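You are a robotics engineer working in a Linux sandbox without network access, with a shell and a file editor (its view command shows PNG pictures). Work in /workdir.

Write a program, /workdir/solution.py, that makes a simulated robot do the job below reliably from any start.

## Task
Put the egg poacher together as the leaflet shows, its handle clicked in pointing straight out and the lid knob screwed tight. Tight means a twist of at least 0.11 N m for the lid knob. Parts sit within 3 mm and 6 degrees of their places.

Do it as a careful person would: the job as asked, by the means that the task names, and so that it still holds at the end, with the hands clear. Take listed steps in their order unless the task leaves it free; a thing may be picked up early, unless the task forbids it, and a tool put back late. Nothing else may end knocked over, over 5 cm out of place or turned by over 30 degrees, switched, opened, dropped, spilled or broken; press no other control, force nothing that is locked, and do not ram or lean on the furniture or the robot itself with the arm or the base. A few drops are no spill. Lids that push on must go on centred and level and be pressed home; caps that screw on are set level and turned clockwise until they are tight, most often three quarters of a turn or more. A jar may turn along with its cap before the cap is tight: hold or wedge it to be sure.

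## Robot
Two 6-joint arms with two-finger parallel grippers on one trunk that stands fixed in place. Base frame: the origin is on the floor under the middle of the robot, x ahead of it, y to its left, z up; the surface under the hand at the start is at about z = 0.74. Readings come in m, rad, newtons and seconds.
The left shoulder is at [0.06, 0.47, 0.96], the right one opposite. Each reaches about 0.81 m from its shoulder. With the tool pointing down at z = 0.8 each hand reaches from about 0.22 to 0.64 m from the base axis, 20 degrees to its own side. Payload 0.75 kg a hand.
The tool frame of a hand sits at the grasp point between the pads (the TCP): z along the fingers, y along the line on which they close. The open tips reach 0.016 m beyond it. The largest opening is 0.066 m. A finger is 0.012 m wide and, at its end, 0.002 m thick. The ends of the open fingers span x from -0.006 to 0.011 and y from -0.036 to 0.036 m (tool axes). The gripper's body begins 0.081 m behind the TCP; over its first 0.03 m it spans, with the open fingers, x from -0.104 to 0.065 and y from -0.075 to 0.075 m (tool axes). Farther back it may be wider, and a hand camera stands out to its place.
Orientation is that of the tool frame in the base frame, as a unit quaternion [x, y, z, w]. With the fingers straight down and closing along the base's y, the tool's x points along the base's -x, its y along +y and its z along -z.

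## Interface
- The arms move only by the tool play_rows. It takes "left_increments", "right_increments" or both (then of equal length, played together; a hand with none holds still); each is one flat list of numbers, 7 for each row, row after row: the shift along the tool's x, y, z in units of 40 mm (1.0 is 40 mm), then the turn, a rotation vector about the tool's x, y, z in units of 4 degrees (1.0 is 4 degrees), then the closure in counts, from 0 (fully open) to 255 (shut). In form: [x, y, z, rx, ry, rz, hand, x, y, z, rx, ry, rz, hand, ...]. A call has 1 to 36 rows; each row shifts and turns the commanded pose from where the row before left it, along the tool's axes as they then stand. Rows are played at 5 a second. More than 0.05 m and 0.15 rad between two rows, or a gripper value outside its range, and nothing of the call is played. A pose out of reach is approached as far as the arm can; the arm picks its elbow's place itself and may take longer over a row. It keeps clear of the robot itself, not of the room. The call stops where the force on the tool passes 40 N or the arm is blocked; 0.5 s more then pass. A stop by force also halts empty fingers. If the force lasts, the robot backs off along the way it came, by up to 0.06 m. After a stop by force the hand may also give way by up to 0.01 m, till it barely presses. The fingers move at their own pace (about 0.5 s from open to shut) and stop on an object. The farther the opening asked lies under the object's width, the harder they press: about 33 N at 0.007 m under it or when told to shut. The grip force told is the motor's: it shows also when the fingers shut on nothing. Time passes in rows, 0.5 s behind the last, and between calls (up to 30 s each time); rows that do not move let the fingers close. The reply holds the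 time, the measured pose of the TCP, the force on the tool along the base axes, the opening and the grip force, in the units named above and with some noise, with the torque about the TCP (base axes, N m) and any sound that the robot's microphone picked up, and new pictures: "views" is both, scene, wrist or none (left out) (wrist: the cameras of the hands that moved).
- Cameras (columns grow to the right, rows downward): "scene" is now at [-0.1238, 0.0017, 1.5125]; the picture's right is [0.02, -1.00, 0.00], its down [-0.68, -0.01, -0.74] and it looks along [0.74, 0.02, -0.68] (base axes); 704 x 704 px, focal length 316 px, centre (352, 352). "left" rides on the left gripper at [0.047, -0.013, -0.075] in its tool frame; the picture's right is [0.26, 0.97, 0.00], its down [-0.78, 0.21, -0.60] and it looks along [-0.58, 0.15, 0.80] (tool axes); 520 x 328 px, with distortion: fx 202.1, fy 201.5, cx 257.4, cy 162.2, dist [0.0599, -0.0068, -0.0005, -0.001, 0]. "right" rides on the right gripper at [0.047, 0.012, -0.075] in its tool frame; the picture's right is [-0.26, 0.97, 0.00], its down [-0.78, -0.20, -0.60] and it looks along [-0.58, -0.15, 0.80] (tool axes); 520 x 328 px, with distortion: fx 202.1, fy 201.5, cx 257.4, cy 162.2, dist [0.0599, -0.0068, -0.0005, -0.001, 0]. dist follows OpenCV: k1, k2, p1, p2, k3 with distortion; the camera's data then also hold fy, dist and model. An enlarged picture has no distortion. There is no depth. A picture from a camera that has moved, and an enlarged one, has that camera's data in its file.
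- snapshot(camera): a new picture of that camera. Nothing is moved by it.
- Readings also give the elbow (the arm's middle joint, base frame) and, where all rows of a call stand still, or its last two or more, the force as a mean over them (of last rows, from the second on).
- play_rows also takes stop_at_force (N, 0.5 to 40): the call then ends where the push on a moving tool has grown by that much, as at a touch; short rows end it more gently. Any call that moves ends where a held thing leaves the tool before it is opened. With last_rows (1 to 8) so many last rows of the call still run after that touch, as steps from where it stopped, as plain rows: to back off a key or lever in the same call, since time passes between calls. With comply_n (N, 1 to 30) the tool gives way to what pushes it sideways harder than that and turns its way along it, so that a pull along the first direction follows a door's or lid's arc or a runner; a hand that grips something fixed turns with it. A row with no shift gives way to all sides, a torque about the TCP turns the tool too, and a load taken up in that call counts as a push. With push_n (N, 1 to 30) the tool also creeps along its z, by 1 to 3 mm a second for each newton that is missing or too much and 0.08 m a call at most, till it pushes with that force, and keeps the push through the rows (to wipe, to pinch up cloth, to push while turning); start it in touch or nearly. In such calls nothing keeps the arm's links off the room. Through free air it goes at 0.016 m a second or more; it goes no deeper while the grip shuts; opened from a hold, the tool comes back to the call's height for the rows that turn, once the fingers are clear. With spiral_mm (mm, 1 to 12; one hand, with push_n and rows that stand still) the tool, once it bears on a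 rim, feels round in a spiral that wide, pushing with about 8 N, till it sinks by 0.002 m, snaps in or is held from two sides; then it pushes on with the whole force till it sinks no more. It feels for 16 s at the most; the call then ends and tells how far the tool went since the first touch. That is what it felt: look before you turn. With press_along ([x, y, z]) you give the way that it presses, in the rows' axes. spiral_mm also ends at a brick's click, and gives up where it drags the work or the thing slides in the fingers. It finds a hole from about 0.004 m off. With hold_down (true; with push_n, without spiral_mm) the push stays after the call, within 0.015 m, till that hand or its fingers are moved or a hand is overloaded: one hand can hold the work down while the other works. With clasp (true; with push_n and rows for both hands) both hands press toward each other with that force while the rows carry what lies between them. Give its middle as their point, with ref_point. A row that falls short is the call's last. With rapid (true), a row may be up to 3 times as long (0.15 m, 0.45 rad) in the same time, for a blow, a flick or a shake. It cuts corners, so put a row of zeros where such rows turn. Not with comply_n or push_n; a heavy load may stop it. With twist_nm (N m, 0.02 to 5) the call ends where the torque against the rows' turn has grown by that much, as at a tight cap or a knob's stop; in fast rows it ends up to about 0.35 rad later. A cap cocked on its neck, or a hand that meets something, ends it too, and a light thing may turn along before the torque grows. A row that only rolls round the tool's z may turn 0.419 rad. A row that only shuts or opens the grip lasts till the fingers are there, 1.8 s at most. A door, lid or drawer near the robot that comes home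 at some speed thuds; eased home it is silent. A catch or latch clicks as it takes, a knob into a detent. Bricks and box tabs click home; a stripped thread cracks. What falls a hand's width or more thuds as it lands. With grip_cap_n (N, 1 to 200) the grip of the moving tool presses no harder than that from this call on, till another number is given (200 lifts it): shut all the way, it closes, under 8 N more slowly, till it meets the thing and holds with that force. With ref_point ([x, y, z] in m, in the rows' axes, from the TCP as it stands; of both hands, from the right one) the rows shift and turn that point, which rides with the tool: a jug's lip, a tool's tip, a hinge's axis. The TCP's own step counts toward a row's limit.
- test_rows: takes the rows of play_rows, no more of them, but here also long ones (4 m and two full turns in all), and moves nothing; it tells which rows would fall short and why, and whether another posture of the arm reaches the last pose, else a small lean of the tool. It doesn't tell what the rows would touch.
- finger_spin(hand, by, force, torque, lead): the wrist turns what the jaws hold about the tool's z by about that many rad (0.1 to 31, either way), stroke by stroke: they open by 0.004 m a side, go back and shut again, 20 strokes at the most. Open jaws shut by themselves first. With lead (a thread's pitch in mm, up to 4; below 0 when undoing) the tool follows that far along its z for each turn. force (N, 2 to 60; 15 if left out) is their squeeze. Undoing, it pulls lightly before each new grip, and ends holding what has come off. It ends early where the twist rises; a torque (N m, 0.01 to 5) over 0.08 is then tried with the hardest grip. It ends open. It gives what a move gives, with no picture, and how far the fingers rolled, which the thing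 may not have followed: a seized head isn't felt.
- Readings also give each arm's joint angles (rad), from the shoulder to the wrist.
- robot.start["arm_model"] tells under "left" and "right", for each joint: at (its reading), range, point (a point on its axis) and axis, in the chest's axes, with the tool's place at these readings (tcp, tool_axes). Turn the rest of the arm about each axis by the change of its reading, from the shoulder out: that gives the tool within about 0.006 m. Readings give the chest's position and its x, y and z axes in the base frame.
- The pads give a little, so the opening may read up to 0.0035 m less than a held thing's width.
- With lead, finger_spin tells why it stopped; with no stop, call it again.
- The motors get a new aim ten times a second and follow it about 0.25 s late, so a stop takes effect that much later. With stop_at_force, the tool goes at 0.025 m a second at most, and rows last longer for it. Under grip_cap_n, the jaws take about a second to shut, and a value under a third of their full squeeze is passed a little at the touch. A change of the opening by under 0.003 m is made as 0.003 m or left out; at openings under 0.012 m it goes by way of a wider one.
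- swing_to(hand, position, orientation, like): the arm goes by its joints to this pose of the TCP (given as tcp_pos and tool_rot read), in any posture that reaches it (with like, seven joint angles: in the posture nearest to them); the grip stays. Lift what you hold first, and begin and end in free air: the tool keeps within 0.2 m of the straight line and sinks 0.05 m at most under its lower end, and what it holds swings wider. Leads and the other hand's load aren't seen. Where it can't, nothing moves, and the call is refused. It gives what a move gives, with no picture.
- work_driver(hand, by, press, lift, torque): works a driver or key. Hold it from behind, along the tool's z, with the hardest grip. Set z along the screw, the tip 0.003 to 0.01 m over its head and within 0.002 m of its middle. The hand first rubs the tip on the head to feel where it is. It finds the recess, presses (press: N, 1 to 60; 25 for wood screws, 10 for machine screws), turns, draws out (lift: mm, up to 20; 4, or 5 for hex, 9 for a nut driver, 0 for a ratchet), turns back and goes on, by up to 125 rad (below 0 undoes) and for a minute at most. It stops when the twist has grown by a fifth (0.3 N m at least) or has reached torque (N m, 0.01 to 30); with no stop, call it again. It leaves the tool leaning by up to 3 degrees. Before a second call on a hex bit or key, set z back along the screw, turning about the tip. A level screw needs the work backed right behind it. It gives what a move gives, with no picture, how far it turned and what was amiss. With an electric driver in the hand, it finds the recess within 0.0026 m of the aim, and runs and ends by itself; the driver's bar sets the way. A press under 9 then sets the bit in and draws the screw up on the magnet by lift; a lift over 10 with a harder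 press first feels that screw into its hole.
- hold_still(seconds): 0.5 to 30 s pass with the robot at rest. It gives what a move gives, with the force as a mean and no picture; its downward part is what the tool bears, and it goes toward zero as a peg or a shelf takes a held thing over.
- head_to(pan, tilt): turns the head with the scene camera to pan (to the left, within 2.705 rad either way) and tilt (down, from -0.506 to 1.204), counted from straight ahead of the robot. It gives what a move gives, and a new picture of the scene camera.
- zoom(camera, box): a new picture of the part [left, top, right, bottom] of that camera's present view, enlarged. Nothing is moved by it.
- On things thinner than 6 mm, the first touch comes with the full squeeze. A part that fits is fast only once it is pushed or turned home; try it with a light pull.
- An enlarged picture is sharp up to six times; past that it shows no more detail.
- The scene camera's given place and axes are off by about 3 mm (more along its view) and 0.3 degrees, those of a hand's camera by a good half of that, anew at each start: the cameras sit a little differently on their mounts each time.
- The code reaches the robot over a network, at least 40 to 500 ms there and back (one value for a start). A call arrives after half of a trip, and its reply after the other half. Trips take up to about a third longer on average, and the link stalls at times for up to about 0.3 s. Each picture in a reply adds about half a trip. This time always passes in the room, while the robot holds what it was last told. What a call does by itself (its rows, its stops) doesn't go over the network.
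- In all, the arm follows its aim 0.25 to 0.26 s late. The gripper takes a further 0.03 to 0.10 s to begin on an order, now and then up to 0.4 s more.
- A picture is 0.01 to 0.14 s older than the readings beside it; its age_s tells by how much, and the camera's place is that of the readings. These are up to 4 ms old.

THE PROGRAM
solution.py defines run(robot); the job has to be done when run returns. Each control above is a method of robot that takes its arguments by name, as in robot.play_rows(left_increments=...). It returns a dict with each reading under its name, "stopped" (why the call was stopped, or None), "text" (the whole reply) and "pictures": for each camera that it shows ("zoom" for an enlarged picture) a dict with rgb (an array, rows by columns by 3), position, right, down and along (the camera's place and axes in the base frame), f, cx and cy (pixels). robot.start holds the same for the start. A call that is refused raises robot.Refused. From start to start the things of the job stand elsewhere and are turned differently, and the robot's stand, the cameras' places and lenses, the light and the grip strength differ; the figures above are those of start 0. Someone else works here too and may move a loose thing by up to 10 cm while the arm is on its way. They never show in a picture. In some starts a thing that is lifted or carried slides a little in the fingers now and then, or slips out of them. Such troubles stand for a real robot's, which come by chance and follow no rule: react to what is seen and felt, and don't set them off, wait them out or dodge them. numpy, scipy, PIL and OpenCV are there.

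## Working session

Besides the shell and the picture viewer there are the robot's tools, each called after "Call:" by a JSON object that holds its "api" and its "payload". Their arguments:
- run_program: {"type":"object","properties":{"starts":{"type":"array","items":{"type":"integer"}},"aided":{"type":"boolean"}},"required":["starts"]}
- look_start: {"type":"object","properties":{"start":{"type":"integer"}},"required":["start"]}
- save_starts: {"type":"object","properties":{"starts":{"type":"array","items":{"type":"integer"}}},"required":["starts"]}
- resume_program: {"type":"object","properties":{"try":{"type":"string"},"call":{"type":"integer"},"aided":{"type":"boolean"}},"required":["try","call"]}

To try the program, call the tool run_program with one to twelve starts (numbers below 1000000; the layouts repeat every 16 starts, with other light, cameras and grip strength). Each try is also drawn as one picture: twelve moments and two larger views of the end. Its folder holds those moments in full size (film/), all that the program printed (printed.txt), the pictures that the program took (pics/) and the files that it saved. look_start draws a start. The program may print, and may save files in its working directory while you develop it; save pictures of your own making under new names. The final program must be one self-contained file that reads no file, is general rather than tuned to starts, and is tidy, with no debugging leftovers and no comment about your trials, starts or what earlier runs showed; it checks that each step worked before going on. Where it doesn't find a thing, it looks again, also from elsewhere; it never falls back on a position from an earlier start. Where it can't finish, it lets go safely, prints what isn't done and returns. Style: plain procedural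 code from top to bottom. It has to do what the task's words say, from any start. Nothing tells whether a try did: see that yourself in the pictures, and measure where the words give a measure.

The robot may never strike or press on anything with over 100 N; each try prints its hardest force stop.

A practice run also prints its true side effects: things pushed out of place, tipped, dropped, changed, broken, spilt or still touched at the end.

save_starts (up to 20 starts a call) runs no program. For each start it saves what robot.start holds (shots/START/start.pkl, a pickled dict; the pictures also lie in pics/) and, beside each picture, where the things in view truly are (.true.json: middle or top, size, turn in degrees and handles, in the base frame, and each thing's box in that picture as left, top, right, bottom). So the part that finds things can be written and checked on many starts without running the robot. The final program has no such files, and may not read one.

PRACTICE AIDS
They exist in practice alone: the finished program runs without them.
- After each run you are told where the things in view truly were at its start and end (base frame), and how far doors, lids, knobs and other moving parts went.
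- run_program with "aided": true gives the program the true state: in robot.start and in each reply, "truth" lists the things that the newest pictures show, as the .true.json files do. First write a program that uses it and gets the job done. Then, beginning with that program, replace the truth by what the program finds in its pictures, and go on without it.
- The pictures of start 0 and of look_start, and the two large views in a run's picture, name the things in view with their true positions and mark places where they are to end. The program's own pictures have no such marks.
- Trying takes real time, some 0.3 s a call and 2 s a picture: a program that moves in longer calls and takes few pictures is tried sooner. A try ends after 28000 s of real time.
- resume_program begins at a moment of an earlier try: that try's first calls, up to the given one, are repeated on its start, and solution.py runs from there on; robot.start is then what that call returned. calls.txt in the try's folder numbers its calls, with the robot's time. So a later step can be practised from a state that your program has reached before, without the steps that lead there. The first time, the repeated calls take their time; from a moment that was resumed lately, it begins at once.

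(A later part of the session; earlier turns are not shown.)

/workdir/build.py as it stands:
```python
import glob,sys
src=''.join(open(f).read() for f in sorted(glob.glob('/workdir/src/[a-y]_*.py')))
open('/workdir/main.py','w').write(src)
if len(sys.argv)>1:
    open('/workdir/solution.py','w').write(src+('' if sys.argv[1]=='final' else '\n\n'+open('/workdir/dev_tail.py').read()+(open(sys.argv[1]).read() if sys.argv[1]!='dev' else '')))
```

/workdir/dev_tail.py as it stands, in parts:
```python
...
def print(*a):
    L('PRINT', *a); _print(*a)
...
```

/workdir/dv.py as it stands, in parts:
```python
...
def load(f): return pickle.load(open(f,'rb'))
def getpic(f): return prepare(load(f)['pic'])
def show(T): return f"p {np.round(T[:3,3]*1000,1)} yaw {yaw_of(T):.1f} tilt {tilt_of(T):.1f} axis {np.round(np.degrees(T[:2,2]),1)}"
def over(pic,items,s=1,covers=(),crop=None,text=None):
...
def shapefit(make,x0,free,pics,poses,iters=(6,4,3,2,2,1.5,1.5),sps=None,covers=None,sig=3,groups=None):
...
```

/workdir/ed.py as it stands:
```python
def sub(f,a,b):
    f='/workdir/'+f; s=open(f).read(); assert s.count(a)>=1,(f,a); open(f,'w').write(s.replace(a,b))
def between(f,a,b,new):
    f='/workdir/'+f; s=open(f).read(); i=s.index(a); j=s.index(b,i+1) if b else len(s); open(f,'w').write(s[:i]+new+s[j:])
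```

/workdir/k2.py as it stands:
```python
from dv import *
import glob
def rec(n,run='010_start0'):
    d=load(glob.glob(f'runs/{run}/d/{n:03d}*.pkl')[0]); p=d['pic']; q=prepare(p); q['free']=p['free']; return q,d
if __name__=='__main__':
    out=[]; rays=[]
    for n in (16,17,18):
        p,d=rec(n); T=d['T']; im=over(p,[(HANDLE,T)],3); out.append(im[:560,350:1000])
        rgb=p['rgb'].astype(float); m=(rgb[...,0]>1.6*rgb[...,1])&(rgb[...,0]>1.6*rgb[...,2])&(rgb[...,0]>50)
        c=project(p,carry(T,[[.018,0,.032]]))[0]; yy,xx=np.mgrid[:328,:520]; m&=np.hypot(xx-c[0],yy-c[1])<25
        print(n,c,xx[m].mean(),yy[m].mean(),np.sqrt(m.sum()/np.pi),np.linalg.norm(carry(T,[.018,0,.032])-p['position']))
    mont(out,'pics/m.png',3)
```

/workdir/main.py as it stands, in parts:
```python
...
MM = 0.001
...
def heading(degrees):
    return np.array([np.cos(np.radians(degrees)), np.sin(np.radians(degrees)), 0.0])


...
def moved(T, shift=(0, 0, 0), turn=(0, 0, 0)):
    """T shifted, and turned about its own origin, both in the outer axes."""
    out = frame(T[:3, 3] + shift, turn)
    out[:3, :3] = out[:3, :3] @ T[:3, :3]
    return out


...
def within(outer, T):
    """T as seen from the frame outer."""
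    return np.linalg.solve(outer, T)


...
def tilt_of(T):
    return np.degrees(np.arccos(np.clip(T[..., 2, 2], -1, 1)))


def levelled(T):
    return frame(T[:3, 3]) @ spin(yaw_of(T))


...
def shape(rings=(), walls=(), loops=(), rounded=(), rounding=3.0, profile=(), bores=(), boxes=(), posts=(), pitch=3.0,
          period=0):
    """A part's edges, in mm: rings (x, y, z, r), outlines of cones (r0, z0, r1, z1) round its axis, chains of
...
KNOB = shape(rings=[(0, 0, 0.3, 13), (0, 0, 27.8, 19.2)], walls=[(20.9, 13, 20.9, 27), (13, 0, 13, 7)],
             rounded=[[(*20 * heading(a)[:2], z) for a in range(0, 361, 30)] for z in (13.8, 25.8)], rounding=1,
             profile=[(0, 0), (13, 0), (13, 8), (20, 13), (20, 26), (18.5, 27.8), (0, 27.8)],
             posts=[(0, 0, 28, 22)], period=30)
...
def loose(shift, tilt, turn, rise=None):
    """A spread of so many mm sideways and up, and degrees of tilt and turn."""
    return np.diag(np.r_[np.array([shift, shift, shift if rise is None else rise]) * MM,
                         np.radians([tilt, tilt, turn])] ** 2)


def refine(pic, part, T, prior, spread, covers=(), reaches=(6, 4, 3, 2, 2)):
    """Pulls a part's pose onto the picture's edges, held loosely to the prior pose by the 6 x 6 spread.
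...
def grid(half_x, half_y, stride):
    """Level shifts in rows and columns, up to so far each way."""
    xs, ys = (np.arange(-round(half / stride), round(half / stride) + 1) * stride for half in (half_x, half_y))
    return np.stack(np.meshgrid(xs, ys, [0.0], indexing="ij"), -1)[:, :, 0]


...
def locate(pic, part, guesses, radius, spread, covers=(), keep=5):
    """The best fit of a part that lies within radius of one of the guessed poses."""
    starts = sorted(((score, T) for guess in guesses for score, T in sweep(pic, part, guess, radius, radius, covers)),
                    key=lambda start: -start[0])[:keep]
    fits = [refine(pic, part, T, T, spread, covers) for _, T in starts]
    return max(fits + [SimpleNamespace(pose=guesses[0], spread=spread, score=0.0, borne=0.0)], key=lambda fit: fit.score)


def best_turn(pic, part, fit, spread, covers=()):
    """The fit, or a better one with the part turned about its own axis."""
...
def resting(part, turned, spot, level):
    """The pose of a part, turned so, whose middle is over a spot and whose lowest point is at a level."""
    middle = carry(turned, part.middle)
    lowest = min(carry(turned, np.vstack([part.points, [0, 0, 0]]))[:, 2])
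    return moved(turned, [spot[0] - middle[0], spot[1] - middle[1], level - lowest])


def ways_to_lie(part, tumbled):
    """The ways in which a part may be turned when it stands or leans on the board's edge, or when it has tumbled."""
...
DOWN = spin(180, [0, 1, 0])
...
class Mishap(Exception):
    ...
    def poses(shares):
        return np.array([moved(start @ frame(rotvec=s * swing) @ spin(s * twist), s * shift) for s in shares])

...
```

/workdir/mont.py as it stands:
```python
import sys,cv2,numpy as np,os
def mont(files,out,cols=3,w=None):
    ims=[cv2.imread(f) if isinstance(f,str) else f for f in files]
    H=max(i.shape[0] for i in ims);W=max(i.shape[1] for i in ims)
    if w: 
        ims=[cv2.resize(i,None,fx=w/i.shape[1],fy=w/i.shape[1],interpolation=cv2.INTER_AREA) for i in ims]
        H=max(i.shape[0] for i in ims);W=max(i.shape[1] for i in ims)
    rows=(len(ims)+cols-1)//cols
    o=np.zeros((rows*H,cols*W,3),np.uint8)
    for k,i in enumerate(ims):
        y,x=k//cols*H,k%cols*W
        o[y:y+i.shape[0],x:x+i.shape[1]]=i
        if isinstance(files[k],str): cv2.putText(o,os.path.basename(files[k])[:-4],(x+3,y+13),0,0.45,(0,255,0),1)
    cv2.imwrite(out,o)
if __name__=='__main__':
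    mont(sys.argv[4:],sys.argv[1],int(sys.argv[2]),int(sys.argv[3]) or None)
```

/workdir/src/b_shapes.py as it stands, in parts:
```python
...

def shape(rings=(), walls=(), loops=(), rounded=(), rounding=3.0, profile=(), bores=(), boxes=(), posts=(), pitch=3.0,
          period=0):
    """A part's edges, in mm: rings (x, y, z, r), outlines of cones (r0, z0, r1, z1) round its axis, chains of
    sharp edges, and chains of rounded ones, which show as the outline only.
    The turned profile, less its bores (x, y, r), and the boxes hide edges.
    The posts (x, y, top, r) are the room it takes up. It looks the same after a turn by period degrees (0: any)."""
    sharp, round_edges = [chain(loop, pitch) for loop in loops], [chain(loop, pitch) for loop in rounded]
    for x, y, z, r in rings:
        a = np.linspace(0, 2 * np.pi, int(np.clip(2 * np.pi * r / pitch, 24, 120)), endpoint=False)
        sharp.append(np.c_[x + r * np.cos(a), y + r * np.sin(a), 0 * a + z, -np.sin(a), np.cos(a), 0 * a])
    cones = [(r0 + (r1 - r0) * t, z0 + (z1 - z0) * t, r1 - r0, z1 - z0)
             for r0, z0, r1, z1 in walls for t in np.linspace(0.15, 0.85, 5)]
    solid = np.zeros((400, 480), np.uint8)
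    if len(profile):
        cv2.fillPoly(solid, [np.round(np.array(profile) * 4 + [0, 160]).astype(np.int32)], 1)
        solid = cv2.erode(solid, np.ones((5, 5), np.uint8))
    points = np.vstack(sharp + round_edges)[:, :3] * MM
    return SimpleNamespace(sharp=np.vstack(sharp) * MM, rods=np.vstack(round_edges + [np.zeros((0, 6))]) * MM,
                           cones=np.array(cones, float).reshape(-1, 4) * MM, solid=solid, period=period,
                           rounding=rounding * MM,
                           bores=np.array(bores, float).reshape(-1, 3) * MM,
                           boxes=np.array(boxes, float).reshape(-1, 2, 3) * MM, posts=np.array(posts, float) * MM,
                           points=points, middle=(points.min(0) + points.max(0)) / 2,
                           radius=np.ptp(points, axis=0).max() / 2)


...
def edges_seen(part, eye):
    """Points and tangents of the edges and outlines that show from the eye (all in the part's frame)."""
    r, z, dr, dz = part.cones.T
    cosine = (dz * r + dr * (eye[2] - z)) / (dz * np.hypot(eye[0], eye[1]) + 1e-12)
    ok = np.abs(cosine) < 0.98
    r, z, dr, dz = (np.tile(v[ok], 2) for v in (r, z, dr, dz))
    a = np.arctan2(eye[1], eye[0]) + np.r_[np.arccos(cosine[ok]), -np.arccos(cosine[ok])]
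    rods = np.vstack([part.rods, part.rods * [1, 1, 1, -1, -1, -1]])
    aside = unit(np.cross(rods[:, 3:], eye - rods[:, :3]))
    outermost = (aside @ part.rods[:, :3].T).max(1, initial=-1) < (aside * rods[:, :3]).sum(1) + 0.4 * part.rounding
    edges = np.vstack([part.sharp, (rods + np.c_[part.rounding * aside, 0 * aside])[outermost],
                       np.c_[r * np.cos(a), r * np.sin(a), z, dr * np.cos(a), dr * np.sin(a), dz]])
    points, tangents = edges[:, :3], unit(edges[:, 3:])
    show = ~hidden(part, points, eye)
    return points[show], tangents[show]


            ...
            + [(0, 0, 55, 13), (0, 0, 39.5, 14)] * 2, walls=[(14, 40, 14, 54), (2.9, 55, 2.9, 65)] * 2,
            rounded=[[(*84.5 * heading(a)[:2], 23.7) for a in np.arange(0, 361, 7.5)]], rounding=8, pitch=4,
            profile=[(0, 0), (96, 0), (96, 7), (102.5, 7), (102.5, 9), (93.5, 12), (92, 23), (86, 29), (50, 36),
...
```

View /workdir/pics/m.png

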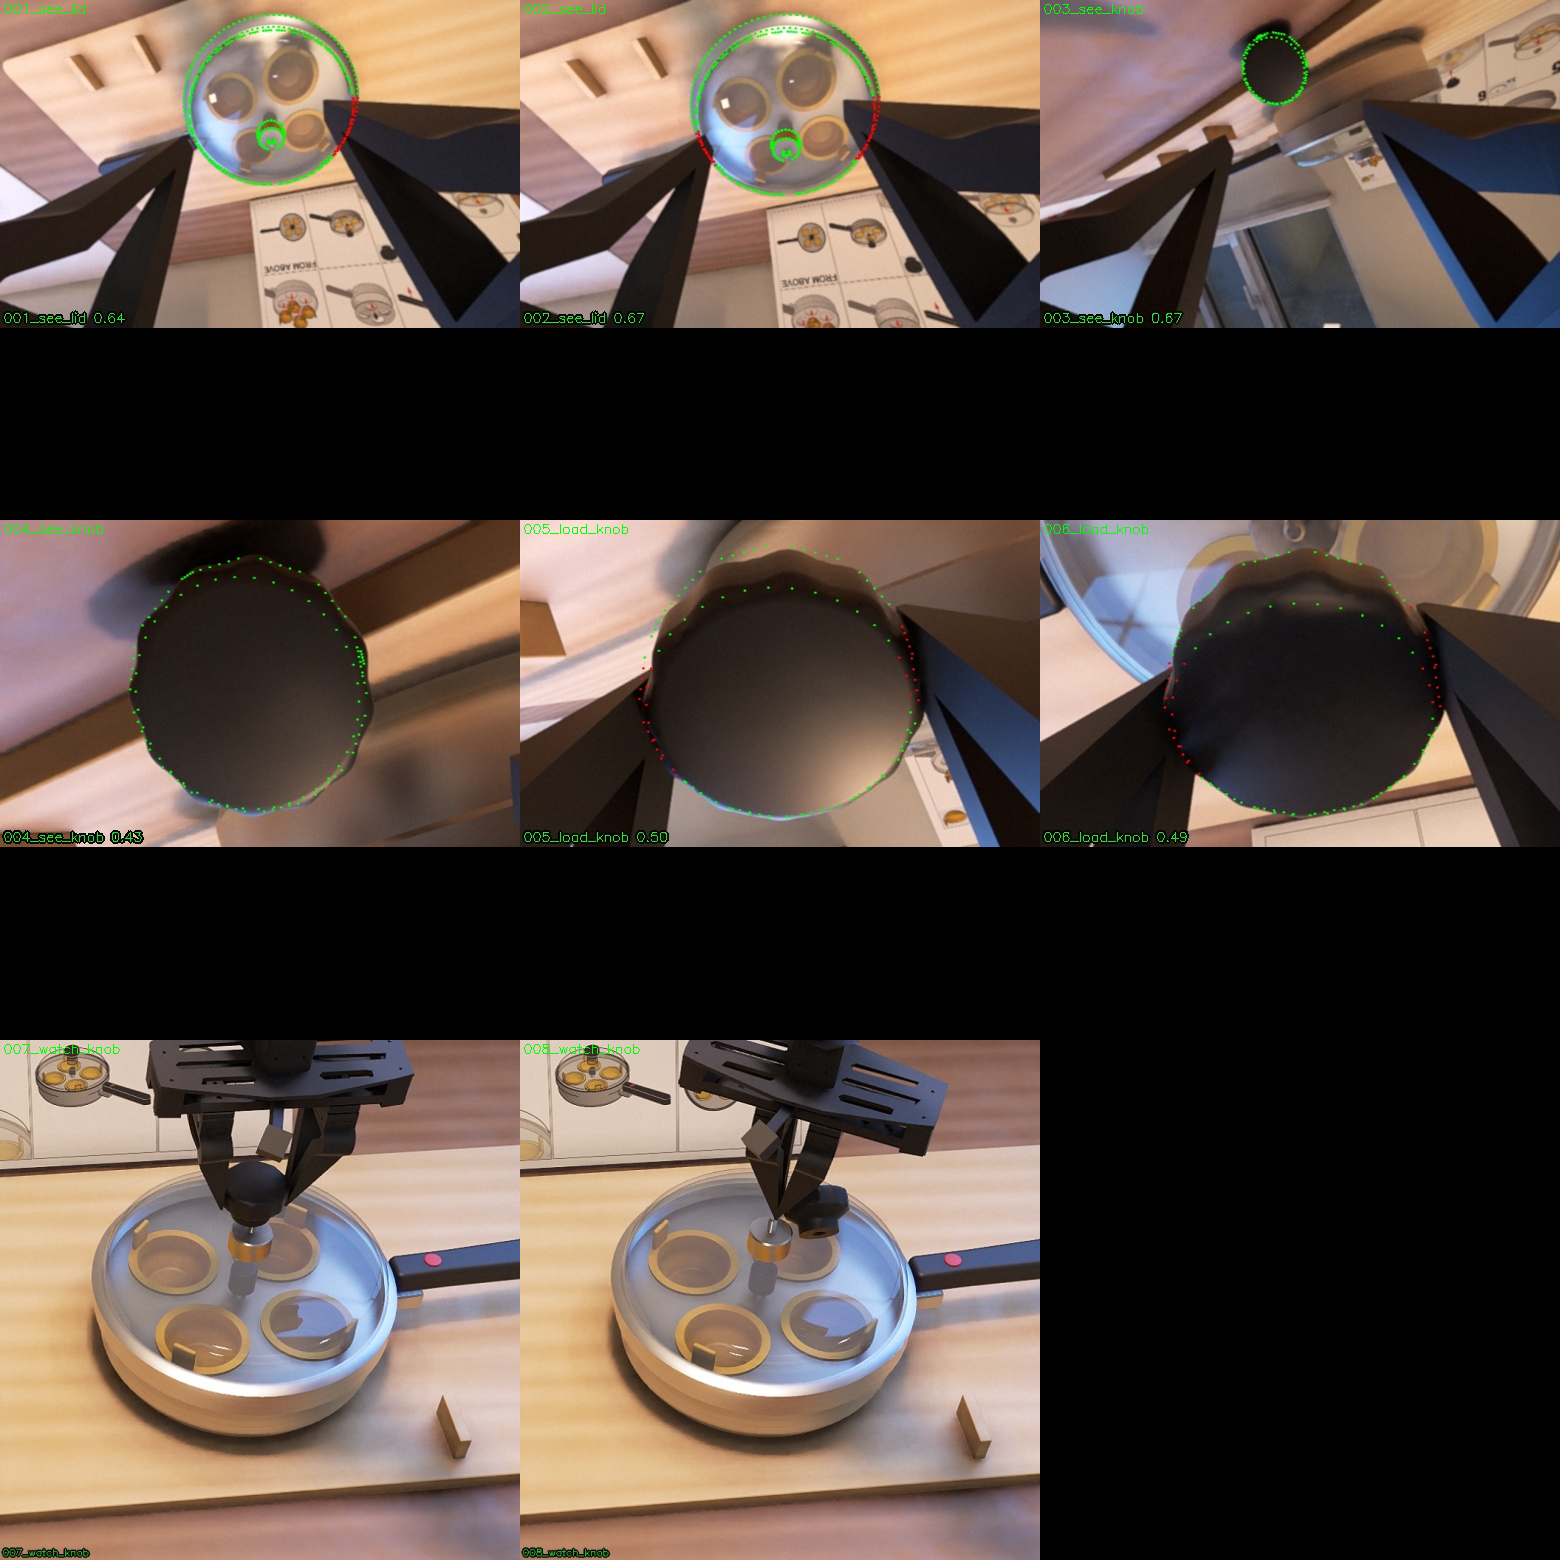

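```bash
cd /workdir && cat dv.py | head -60 && cat t8.py && ls runs/006_start0/*.pkl runs/007_start2/*.pkl && python3 - <<'E'
from k2 import *
out=[]
for n in (4,5,6):
    p,d=rec(n,'016_start0'); im=(255*(p['rgb'][:,60:460,::-1]/255.)**0.45).astype(np.uint8); out.append(cv2.resize(im,(500,410),interpolation=cv2.INTER_CUBIC))
for f,(x,y) in (('007_watch_knob',(345,240)),('008_watch_knob',(380,250))):
    im=cv2.imread(f'runs/016_start0/d/{f}.jpg')[y-82:y+82,x-100:x+100]; out.append(cv2.resize((255*(im/255.)**0.5).astype(np.uint8),(500,410),interpolation=cv2.INTER_CUBIC))
out.append(out[0]*0)
cv2.imwrite('pics/m.png',np.vstack([np.hstack(out[:3]),np.hstack(out[3:])]))
E
```

```text
from main import *
import pickle,time
from mont import mont
np.set_printoptions(precision=3,suppress=True,linewidth=200)
def load(f): return pickle.load(open(f,'rb'))
def getpic(f): return prepare(load(f)['pic'])
def show(T): return f"p {np.round(T[:3,3]*1000,1)} yaw {yaw_of(T):.1f} tilt {tilt_of(T):.1f} axis {np.round(np.degrees(T[:2,2]),1)}"
def over(pic,items,s=1,covers=(),crop=None,text=None):
    im=np.ascontiguousarray(pic['rgb'][:,:,::-1])
    im=cv2.resize(im,None,fx=s,fy=s,interpolation=cv2.INTER_CUBIC) if s!=1 else im.copy()
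    allp=[]
    for k,(part,T) in enumerate(items):
        P,u,n=outline(pic,part,T,covers)
        ok=usable(pic,u); allp.append(u)
        for v,o in zip(u,ok):
            if abs(v).max()<2000: cv2.circle(im,tuple(int(round(((x+.5)*s-.5)*16)) for x in v),12,[(0,255,0),(255,255,0),(255,0,255)][k%3] if o else (0,0,255),-1,cv2.LINE_AA,4)
    if crop and sum(map(len,allp)):
        u=np.vstack(allp)*s; lo=np.maximum(u.min(0)-crop,0).astype(int); hi=(u.max(0)+crop).astype(int)
        if lo[0]<im.shape[1]-5 and lo[1]<im.shape[0]-5 and hi.min()>5: im=im[lo[1]:hi[1],lo[0]:hi[0]].copy()
    if text: cv2.putText(im,text,(3,13),0,0.45,(0,0,0),3); cv2.putText(im,text,(3,13),0,0.45,(0,255,0),1)
    return im
def shapefit(make,x0,free,pics,poses,iters=(6,4,3,2,2,1.5,1.5),sps=None,covers=None,sig=3,groups=None):
    x=dict(x0); poses=list(poses); pri=list(poses); nf=len(free)
    for reach in iters:
        part=make(x); N=nf+6*len(pics); rows=[]
        alts=[make({**x,k:x[k]+1e-3}) for k in free]
        for al in alts: al.solid=al.solid*0; al.boxes=al.boxes[:0]
        for i,(pic,T) in enumerate(zip(pics,poses)):
            P,u,n=outline(pic,part,T,covers[i] if covers else ()); ok=usable(pic,u); P,u,n=P[ok],u[ok],n[ok]
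            off,cl=edge_offsets(pic,u,n,reach); J=np.zeros((len(P),N)); eye=carry(np.linalg.inv(T),pic['position'])
            for j,al in enumerate(alts):
                Q,_=edges_seen(al,eye); d,k=cKDTree(Q).query(P)
                J[:,j]=((project(pic,carry(T,Q[k]))-u)*n).sum(1)/1e-3*(d<2e-5)
            for j,d in enumerate(1e-5*np.eye(6)): J[:,nf+6*i+j]=((project(pic,carry(moved(T,d[:3],d[3:]),P))-u)*n).sum(1)/1e-5
            rows.append((J,off,cl))
        J,off,cl=(np.concatenate(v) for v in zip(*rows))
        H=np.diag(np.r_[np.ones(nf)/sig**2,np.tile(1/np.r_[[.01]*3,np.radians([3,3,10])]**2,len(pics))])
        for i,sp in enumerate(sps or []):
            if sp is not None: H[nf+6*i:nf+6*i+6,nf+6*i:nf+6*i+6]=np.linalg.inv(sp)
        if groups is not None:
            G=np.array(groups); H[nf:,nf:]=np.linalg.inv(np.kron(G[:,None]==G,loose(15,3,10))+np.kron(np.eye(len(G)),loose(.3,.15,.15)))
        g=np.r_[[x0[k]-x[k] for k in free],np.concatenate([gap(a,b) for a,b in zip(poses,pri)])]
        st=np.zeros(N)
        for _ in range(5):
            w=cl**2/(1+((off-J@st)/(.3*reach))**2)**2
            A=J.T@(J*w[:,None])+H; st=np.linalg.solve(A,J.T@(w*off)+H@g)
        for j,k in enumerate(free): x[k]+=st[j]
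        poses=[moved(T,st[nf+6*i:nf+6*i+3],st[nf+6*i+3:nf+6*i+6]) for i,T in enumerate(poses)]
    sd=np.sqrt(np.diag(np.linalg.inv(A)))
    print({k:f'{x[k]:.2f}±{sd[j]:.2f}' for j,k in enumerate(free)})
    return x,poses
def toolpose(r,h):
    return frame(r[h+'_tcp_pos'],Rotation.from_quat(r[h+'_tool_rot']).as_rotvec())
def mask_fingers(pic,tool,opening):
    for side in (1,-1):
        c=(np.array(FINGER_HULL)*MM+[0,opening/2,0])*[1,side,1]
        blot(pic,pic['free'],carry(tool,np.vstack([np.linspace(a,b,8) for a in c for b in c])))
from k2 import *
import glob
def make(x):
    return shape(rings=[(0,0,x['z1'],x['r1']),(0,0,x['z2'],x['r2']),(0,0,x['z3'],x['r1'])]+[(0,0,53.7,x['rb']),(0,0,x['zb'],x['rb2'])]*2+[(0,0,x['zs'],x['rs'])],
      walls=[(x['rb2'],39,x['rb2'],53),(x['rs2'],54,x['rs2'],65)]*2, rounded=[[(*x['R']*heading(a)[:2],x['Z']) for a in np.arange(0,361,7.5)]],rounding=8,pitch=4,
      profile=[(0,0),(96,0),(96,7),(102,7),(102,9),(93.5,12),(92,22),(86,28),(50,35),(13.8,38),(13.8,54),(3,54),(3,66),(0,66)])
x0=dict(r1=102.5,z1=9.5,r2=94,z2=12.5,z3=7,rb=13.5,zb=38.5,rb2=13.8,zs=66,rs=2.4,rs2=3,R=85,Z=21)
if __name__=='__main__':
    pics=[];poses=[];sps=[];H=make(x0)
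    for s in (0,2,4,5,6,9,10,11):
        tr=load(f'runs/007_start{s}/scene.pkl')['truth']; i=[k for k,t in enumerate(tr) if 'poacher lid' in t['name']][0]
        p=getpic(f'runs/007_start{s}/lid{i}.pkl'); c=np.array(tr[i]['centre'])
        f=locate(p,LID,[resting(LID,R,c,tr[i]['foot_top_z'][0]+.004) for R in ways_to_lie(LID,False)],.016,loose(8,3,.1,4),keep=10); pics.append(p); poses.append(f.pose); sps.append(loose(8,2,.1,4)); print(s,round(f.score,2),show(f.pose),tr[i]['tilt'])
    for n in (71,72,73):
        p,d=rec(n,'013_start0'); pics.append(p); poses.append(d['T']); sps.append(loose(5,2,.1,4))
    x=x0
    for it in range(2): x,poses=shapefit(make,x,['z1','r2','z2','z3','rb','zb','rb2','zs','rs','rs2','R','Z'],pics,poses,sps=sps,sig=2)
    H=make(x)
    for p,T in zip(pics,poses): print(round(refine(p,H,T,T,loose(.1,.1,.1)).score,2),show(T))
    mont([over(pics[k],[(H,poses[k])],1.5,crop=10) for k in (0,3,8,9)],'pics/m.png',2)
runs/006_start0/cup_a.pkl
runs/006_start0/cup_a_w.pkl
runs/006_start0/cup_b.pkl
runs/006_start0/cup_b_w.pkl
runs/006_start0/handle_a.pkl
runs/006_start0/handle_a_w.pkl
runs/006_start0/handle_b.pkl
runs/006_start0/handle_b_w.pkl
runs/006_start0/knob_a.pkl
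runs/006_start0/knob_a_w.pkl
runs/006_start0/knob_b.pkl
runs/006_start0/knob_b_w.pkl
runs/006_start0/lid_a.pkl
runs/006_start0/lid_a_w.pkl
runs/006_start0/lid_b.pkl
runs/006_start0/lid_b_w.pkl
runs/006_start0/lid_c.pkl
runs/006_start0/lid_c_w.pkl
runs/006_start0/lug_a.pkl
runs/006_start0/lug_a_w.pkl
runs/006_start0/lug_b.pkl
runs/006_start0/lug_b_w.pkl
runs/006_start0/post_a.pkl
runs/006_start0/post_a_w.pkl
runs/006_start0/post_b.pkl
runs/006_start0/post_b_w.pkl
runs/007_start2/cup1.pkl
runs/007_start2/cup2.pkl
runs/007_start2/cup3.pkl
runs/007_start2/cup4.pkl
runs/007_start2/handle7.pkl
runs/007_start2/insert0.pkl
runs/007_start2/knob6.pkl
runs/007_start2/lid5.pkl
runs/007_start2/over.pkl
runs/007_start2/scene.pkl
```

View /workdir/pics/m.png

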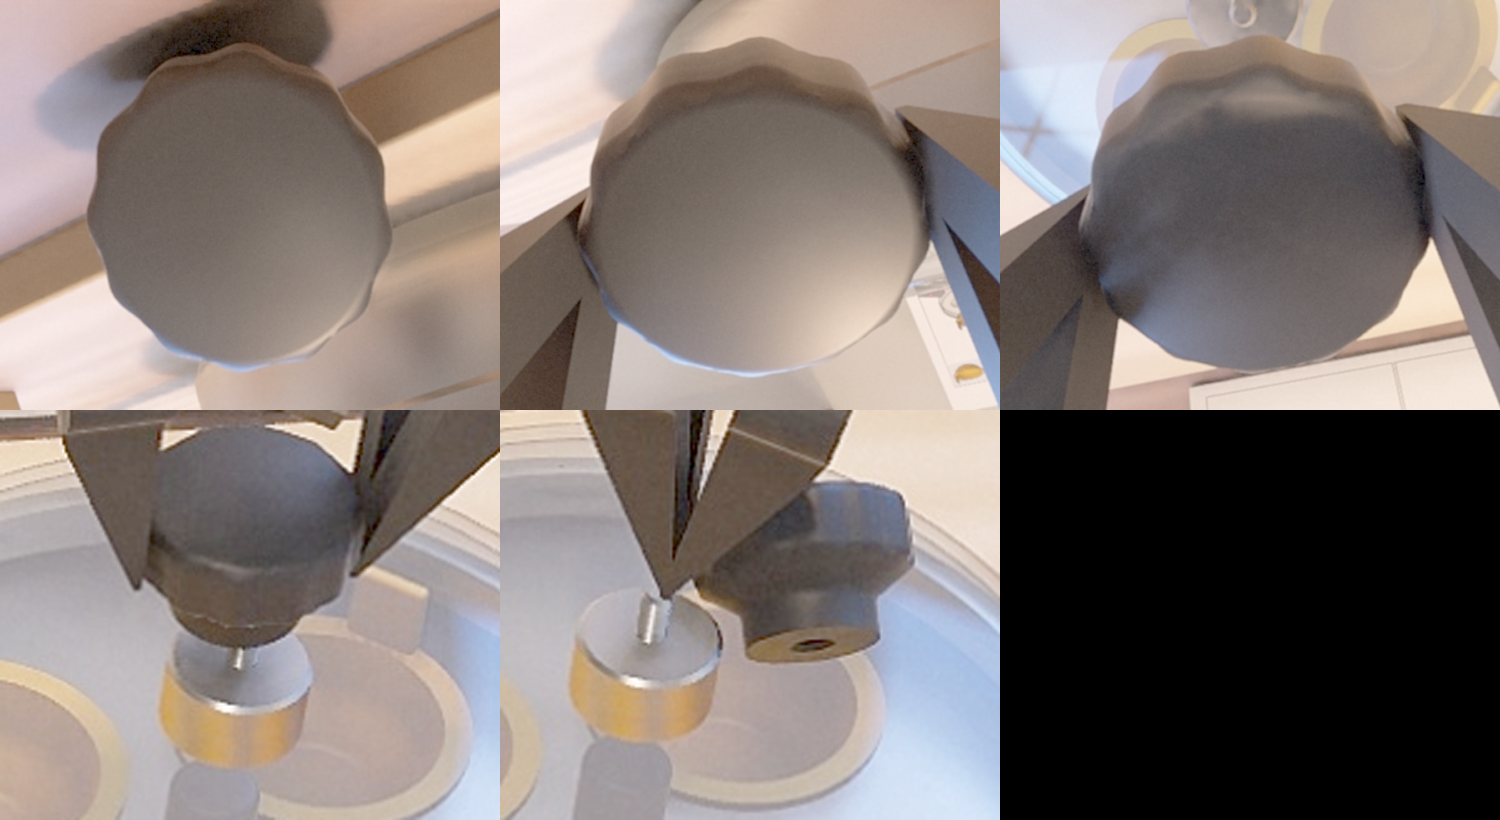

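```bash
cd /workdir && cat > t9.py <<'E'
from k2 import *
import glob
def make(x):
    lobes=lambda r,z:[(*(r+x['a']*np.cos(np.radians(12*a)))*heading(a)[:2],z) for a in np.arange(0,361,7.5)]
    return shape(rings=[(0,0,x['z0'],x['rn']),(0,0,0,x['rh'])], loops=[lobes(x['r1'],x['z1']),lobes(x['r2'],x['z2'])],
      walls=[(x['rw'],14,x['rw'],26),(x['rn'],0,x['rn'],7)],
      profile=[(0,0),(13,0),(13,7.5),(20.3,13),(20.3,26),(17,27.6),(0,28)],period=30)
x0=dict(a=.7,z0=.3,rn=13,rh=4.3,r1=20.3,z1=13.2,r2=20.1,z2=26.5,rw=20.8)
if __name__=='__main__':
    pics=[];poses=[];sps=[];H=make(x0)
    for s in (0,2,4,5,6,9,10,11):
        tr=load(f'runs/007_start{s}/scene.pkl')['truth']; i=[k for k,t in enumerate(tr) if 'knob' in t['name']][0]
        p=getpic(f'runs/007_start{s}/knob{i}.pkl'); c=np.array(tr[i]['centre'])
        f=locate(p,H,[resting(H,R,c,tr[i]['foot_top_z'][0]) for R in ways_to_lie(KNOB,False)],.016,loose(8,3,10,4),keep=10); f=best_turn(p,H,f,loose(8,3,10,4)); pics.append(p); poses.append(f.pose); sps.append(loose(8,1,10,4)); print(s,round(f.score,2),show(f.pose),tr[i]['tilt'],tr[i]['size'])
    for n in (4,5,6):
        p,d=rec(n,'016_start0'); T=d['T'] if n!=5 else p['tool']@load(glob.glob('runs/016_start0/d/006*.pkl')[0])['T'].__class__ if 0 else d['T']
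        f=best_turn(p,H,locate(p,H,[moved(T,turn=t) for t in np.radians(grid(4,4,4).reshape(-1,3))],.004,loose(2,3,10)),loose(2,3,10)); pics.append(p); poses.append(f.pose); sps.append(loose(2,3,10)); print(n,round(f.score,2),show(within(p['tool'],f.pose)@DOWN))
    x=x0
    for it in range(2): x,poses=shapefit(make,x,list(x0),pics,poses,sps=sps,sig=1)
    H=make(x)
    for p,T in zip(pics,poses): print(round(refine(p,H,T,T,loose(.1,.1,.1)).score,2),show(within(p['tool'],T)@DOWN if 'tool' in p else T))
    mont([over(pics[k],[(H,poses[k])],1.3 if k>7 else 4,crop=10) for k in (0,1,2,8,9,10)],'pics/m.png',3)
E
python3 t9.py
```

```text
0 0.55 p [ 386.3 -242.6  739.6] yaw -3.8 tilt 59.2 axis [-48.7   7. ] 59 [0.042, 0.042, 0.028]
2 0.73 p [ 501.9 -243.8  753.9] yaw -1.3 tilt 1.2 axis [ 0.8 -0.8] 0 [0.042, 0.042, 0.028]
4 0.64 p [ 339.  -390.   743.4] yaw -0.6 tilt 1.3 axis [-0.8 -0.9] 0 [0.042, 0.042, 0.028]
5 0.68 p [ 430.  -424.5  741. ] yaw 18.5 tilt 0.5 axis [0.2 0.4] 0 [0.042, 0.042, 0.028]
6 0.68 p [ 368.9 -272.   741. ] yaw 12.2 tilt 1.5 axis [-1.1 -1. ] 0 [0.042, 0.042, 0.028]
9 0.62 p [ 357.8 -306.3  751. ] yaw -2.7 tilt 58.9 axis [-48.9   3.4] 0 [0.042, 0.042, 0.028]
10 0.71 p [ 412.3 -138.7  754.6] yaw 9.3 tilt 1.1 axis [ 1.1 -0. ] 0 [0.042, 0.042, 0.028]
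11 0.63 p [ 341.6 -253.4  740.7] yaw 36.4 tilt 0.2 axis [-0.2 -0.1] 0 [0.042, 0.042, 0.028]
4 0.73 p [21.6 -5.3 59.7] yaw -10.7 tilt 2.7 axis [-0.6 -2.6]
5 0.53 p [ 4.8  0.6 24.1] yaw -12.4 tilt 3.3 axis [3.3 0.7]
6 0.55 p [ 4.9 -0.8 24.8] yaw -12.1 tilt 5.4 axis [ 3.9 -3.8]
{'a': '0.57±0.03', 'z0': '0.04±0.70', 'rn': '13.14±0.44', 'rh': '4.30±1.00', 'r1': '20.69±0.08', 'z1': '13.33±0.56', 'r2': '20.28±0.06', 'z2': '26.24±0.55', 'rw': '21.09±0.08'}
{'a': '0.57±0.03', 'z0': '-0.10±0.69', 'rn': '13.11±0.41', 'rh': '4.30±1.00', 'r1': '20.85±0.08', 'z1': '13.47±0.56', 'r2': '20.43±0.06', 'z2': '26.01±0.54', 'rw': '21.19±0.08'}
0.64 p [ 383.  -240.9  743.9] yaw -4.7 tilt 59.1 axis [-48.5   7.9]
0.7 p [ 504.7 -244.7  751. ] yaw -1.3 tilt 1.6 axis [ 0.9 -1.4]
0.7 p [ 339.2 -390.1  743.3] yaw -0.1 tilt 0.9 axis [-0.2 -0.9]
0.71 p [ 428.2 -423.7  743.3] yaw 19.2 tilt 0.3 axis [0.3 0.2]
0.69 p [ 367.4 -271.7  743.2] yaw 13.0 tilt 1.4 axis [-0.6 -1.2]
0.59 p [ 358.9 -307.4  749.5] yaw -2.6 tilt 59.2 axis [-49.1   3.5]
0.71 p [ 414.2 -139.1  752.3] yaw 8.6 tilt 0.7 axis [ 0.7 -0.3]
0.68 p [ 341.5 -253.7  741. ] yaw 37.8 tilt 0.4 axis [ 0.3 -0.2]
0.76 p [20.9 -5.7 60.9] yaw -10.5 tilt 3.2 axis [-1.3 -2.9]
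0.55 p [ 4.4 -0.1 25.3] yaw -12.8 tilt 4.7 axis [ 4.6 -0.9]
0.63 p [ 4.2 -1.1 25.2] yaw -11.8 tilt 5.7 axis [ 3.9 -4.1]
```

View /workdir/pics/m.png

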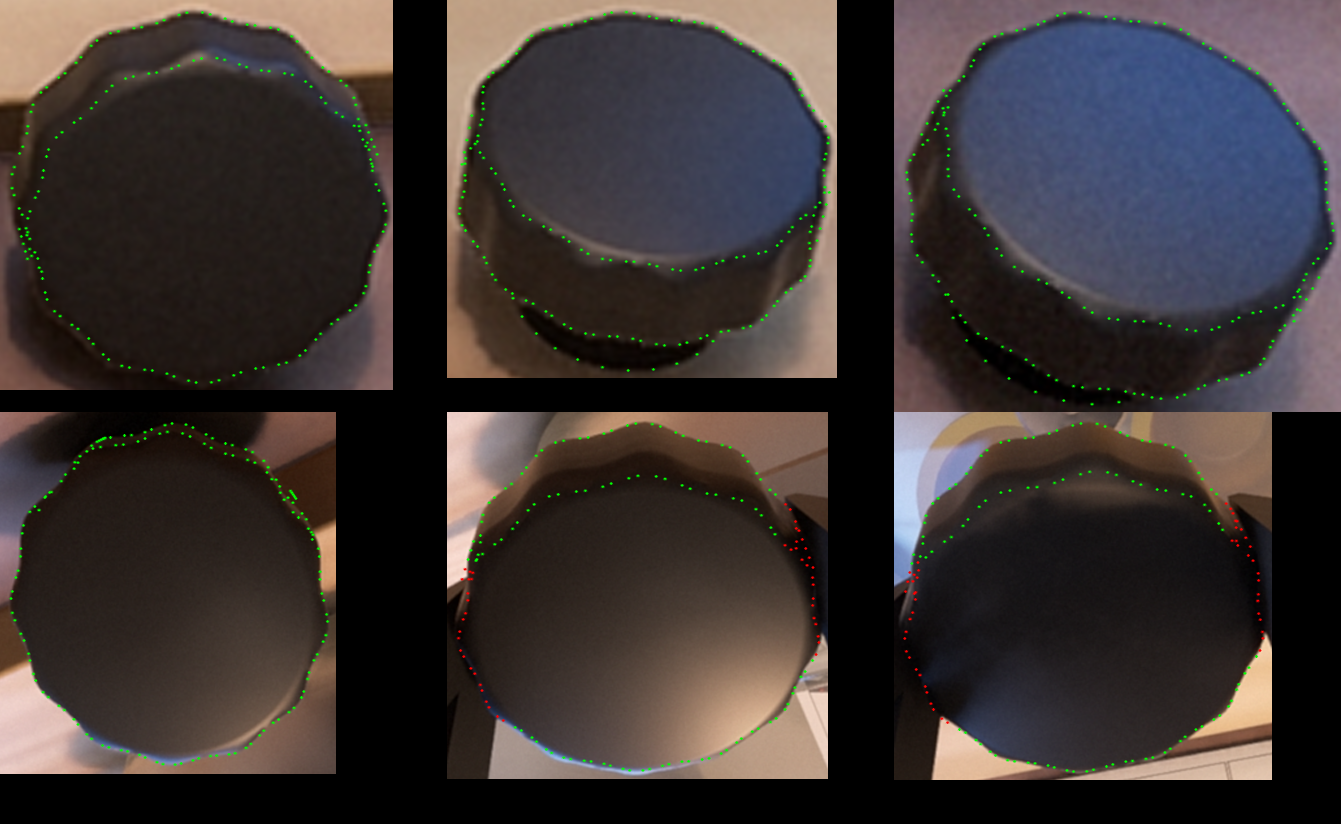

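```bash
cd /workdir && python3 - <<'E'
from ed import *
between('src/b_shapes.py','def shape(','    sharp, round_edges =','''def shape(rings=(), walls=(), loops=(), rounded=(), rounding=3.0, dents=1.2, profile=(), bores=(), boxes=(), posts=(),
          pitch=3.0, period=0):
    """A part's edges, in mm: rings (x, y, z, r), outlines of cones (r0, z0, r1, z1) round its axis, chains of sharp
    edges, and chains of rounded ones, which show only as the outline, with dents of so much. The turned profile, less
    its bores (x, y, r), and the boxes hide edges. The posts (x, y, top, r) are the room that the part takes up.
    It looks the same after a turn by period degrees (0: by any)."""
''')
sub('src/b_shapes.py','rounding=rounding * MM,','rounding=rounding * MM, dents=dents * MM,')
sub('src/b_shapes.py','+ 0.4 * part.rounding','+ part.dents')
sub('src/b_shapes.py','rounding=8, pitch=4,','rounding=8, dents=3, pitch=4,')
sub('t9.py',"loops=[lobes(x['r1'],x['z1']),lobes(x['r2'],x['z2'])],","rounded=[lobes(x['r1'],x['z1']),lobes(x['r2'],x['z2'])],rounding=1.5,dents=1.9,")
sub('t9.py',"x0=dict(a=.7,z0=.3,rn=13,rh=4.3,r1=20.3,z1=13.2,r2=20.1,z2=26.5,rw=20.8)","x0=dict(a=.57,z0=0,rn=13,rh=4.3,r1=19.1,z1=14.3,r2=18.9,z2=25.3,rw=20.9)")
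sub('t9.py',"sps.append(loose(8,1,10,4))","sps.append(loose(8,.3,10,4)); poses[-1]=levelled(f.pose) if tilt_of(f.pose)<20 else f.pose")
sub('t9.py',"list(x0),pics","[k for k in x0 if k!='z0'],pics")
E
python3 build.py && python3 t9.py
```

```text
0 0.66 p [ 387.4 -241.   739.3] yaw -2.9 tilt 59.6 axis [-49.2   4.5] 59 [0.042, 0.042, 0.028]
2 0.81 p [ 501.4 -243.6  755.1] yaw 28.2 tilt 0.9 axis [-0.8 -0.4] 0 [0.042, 0.042, 0.028]
4 0.81 p [ 337.  -388.7  746.9] yaw 29.5 tilt 1.1 axis [-0.8  0.8] 0 [0.042, 0.042, 0.028]
5 0.77 p [ 429.2 -424.2  742.6] yaw 18.8 tilt 2.0 axis [-1.4  1.4] 0 [0.042, 0.042, 0.028]
6 0.64 p [ 383.6 -272.7  751.9] yaw -2.5 tilt 59.0 axis [-49.    2.5] 0 [0.042, 0.042, 0.028]
9 0.71 p [ 357.5 -306.2  751. ] yaw 25.2 tilt 58.5 axis [-48.8   3.1] 0 [0.042, 0.042, 0.028]
10 0.84 p [ 411.7 -138.6  756.1] yaw 8.8 tilt 0.8 axis [-0.8  0.2] 0 [0.042, 0.042, 0.028]
11 0.77 p [ 339.7 -252.7  744. ] yaw 9.1 tilt 0.6 axis [-0.6  0.2] 0 [0.042, 0.042, 0.028]
4 0.76 p [21.4 -5.4 60.2] yaw -40.5 tilt 2.4 axis [-0.3 -2.4]
5 0.65 p [ 4.3 -0.9 24.5] yaw -41.7 tilt 4.7 axis [ 2.4 -4.1]
6 0.68 p [ 4.5 -0.8 24.7] yaw -12.1 tilt 4.6 axis [ 3.  -3.5]
{'a': '0.55±0.03', 'rn': '12.97±0.34', 'rh': '4.30±1.00', 'r1': '19.30±0.08', 'z1': '14.31±0.48', 'r2': '19.20±0.07', 'z2': '24.94±0.48', 'rw': '21.06±0.08'}
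{'a': '0.56±0.03', 'rn': '12.99±0.34', 'rh': '4.30±1.00', 'r1': '19.33±0.07', 'z1': '14.35±0.48', 'r2': '19.22±0.07', 'z2': '24.87±0.48', 'rw': '21.07±0.08'}
0.68 p [ 386.  -240.6  740.7] yaw -3.5 tilt 59.6 axis [-49.2   5.1]
0.84 p [ 501.3 -243.7  755. ] yaw 27.6 tilt 0.0 axis [-0.  0.]
0.86 p [ 336.7 -388.4  747.1] yaw 29.6 tilt 0.0 axis [-0.  0.]
0.84 p [ 425.8 -421.8  746.6] yaw 18.6 tilt 0.1 axis [-0.1  0.1]
0.62 p [ 384.2 -273.6  751.1] yaw -4.8 tilt 59.0 axis [-48.9   4.5]
0.71 p [ 358.5 -306.8  749.6] yaw 25.8 tilt 58.5 axis [-48.8   2.6]
0.86 p [ 412.7 -138.7  754.6] yaw 8.4 tilt 0.0 axis [-0.  0.]
0.84 p [ 340.  -252.9  743.3] yaw 8.2 tilt 0.0 axis [-0. -0.]
0.73 p [21.2 -5.6 61.3] yaw -40.5 tilt 2.2 axis [ 0.2 -2.2]
0.68 p [ 3.6 -1.1 25. ] yaw -41.9 tilt 4.3 axis [ 1.3 -4.1]
0.63 p [ 3.8 -1.  25. ] yaw -12.1 tilt 4.4 axis [ 1.9 -4. ]
```

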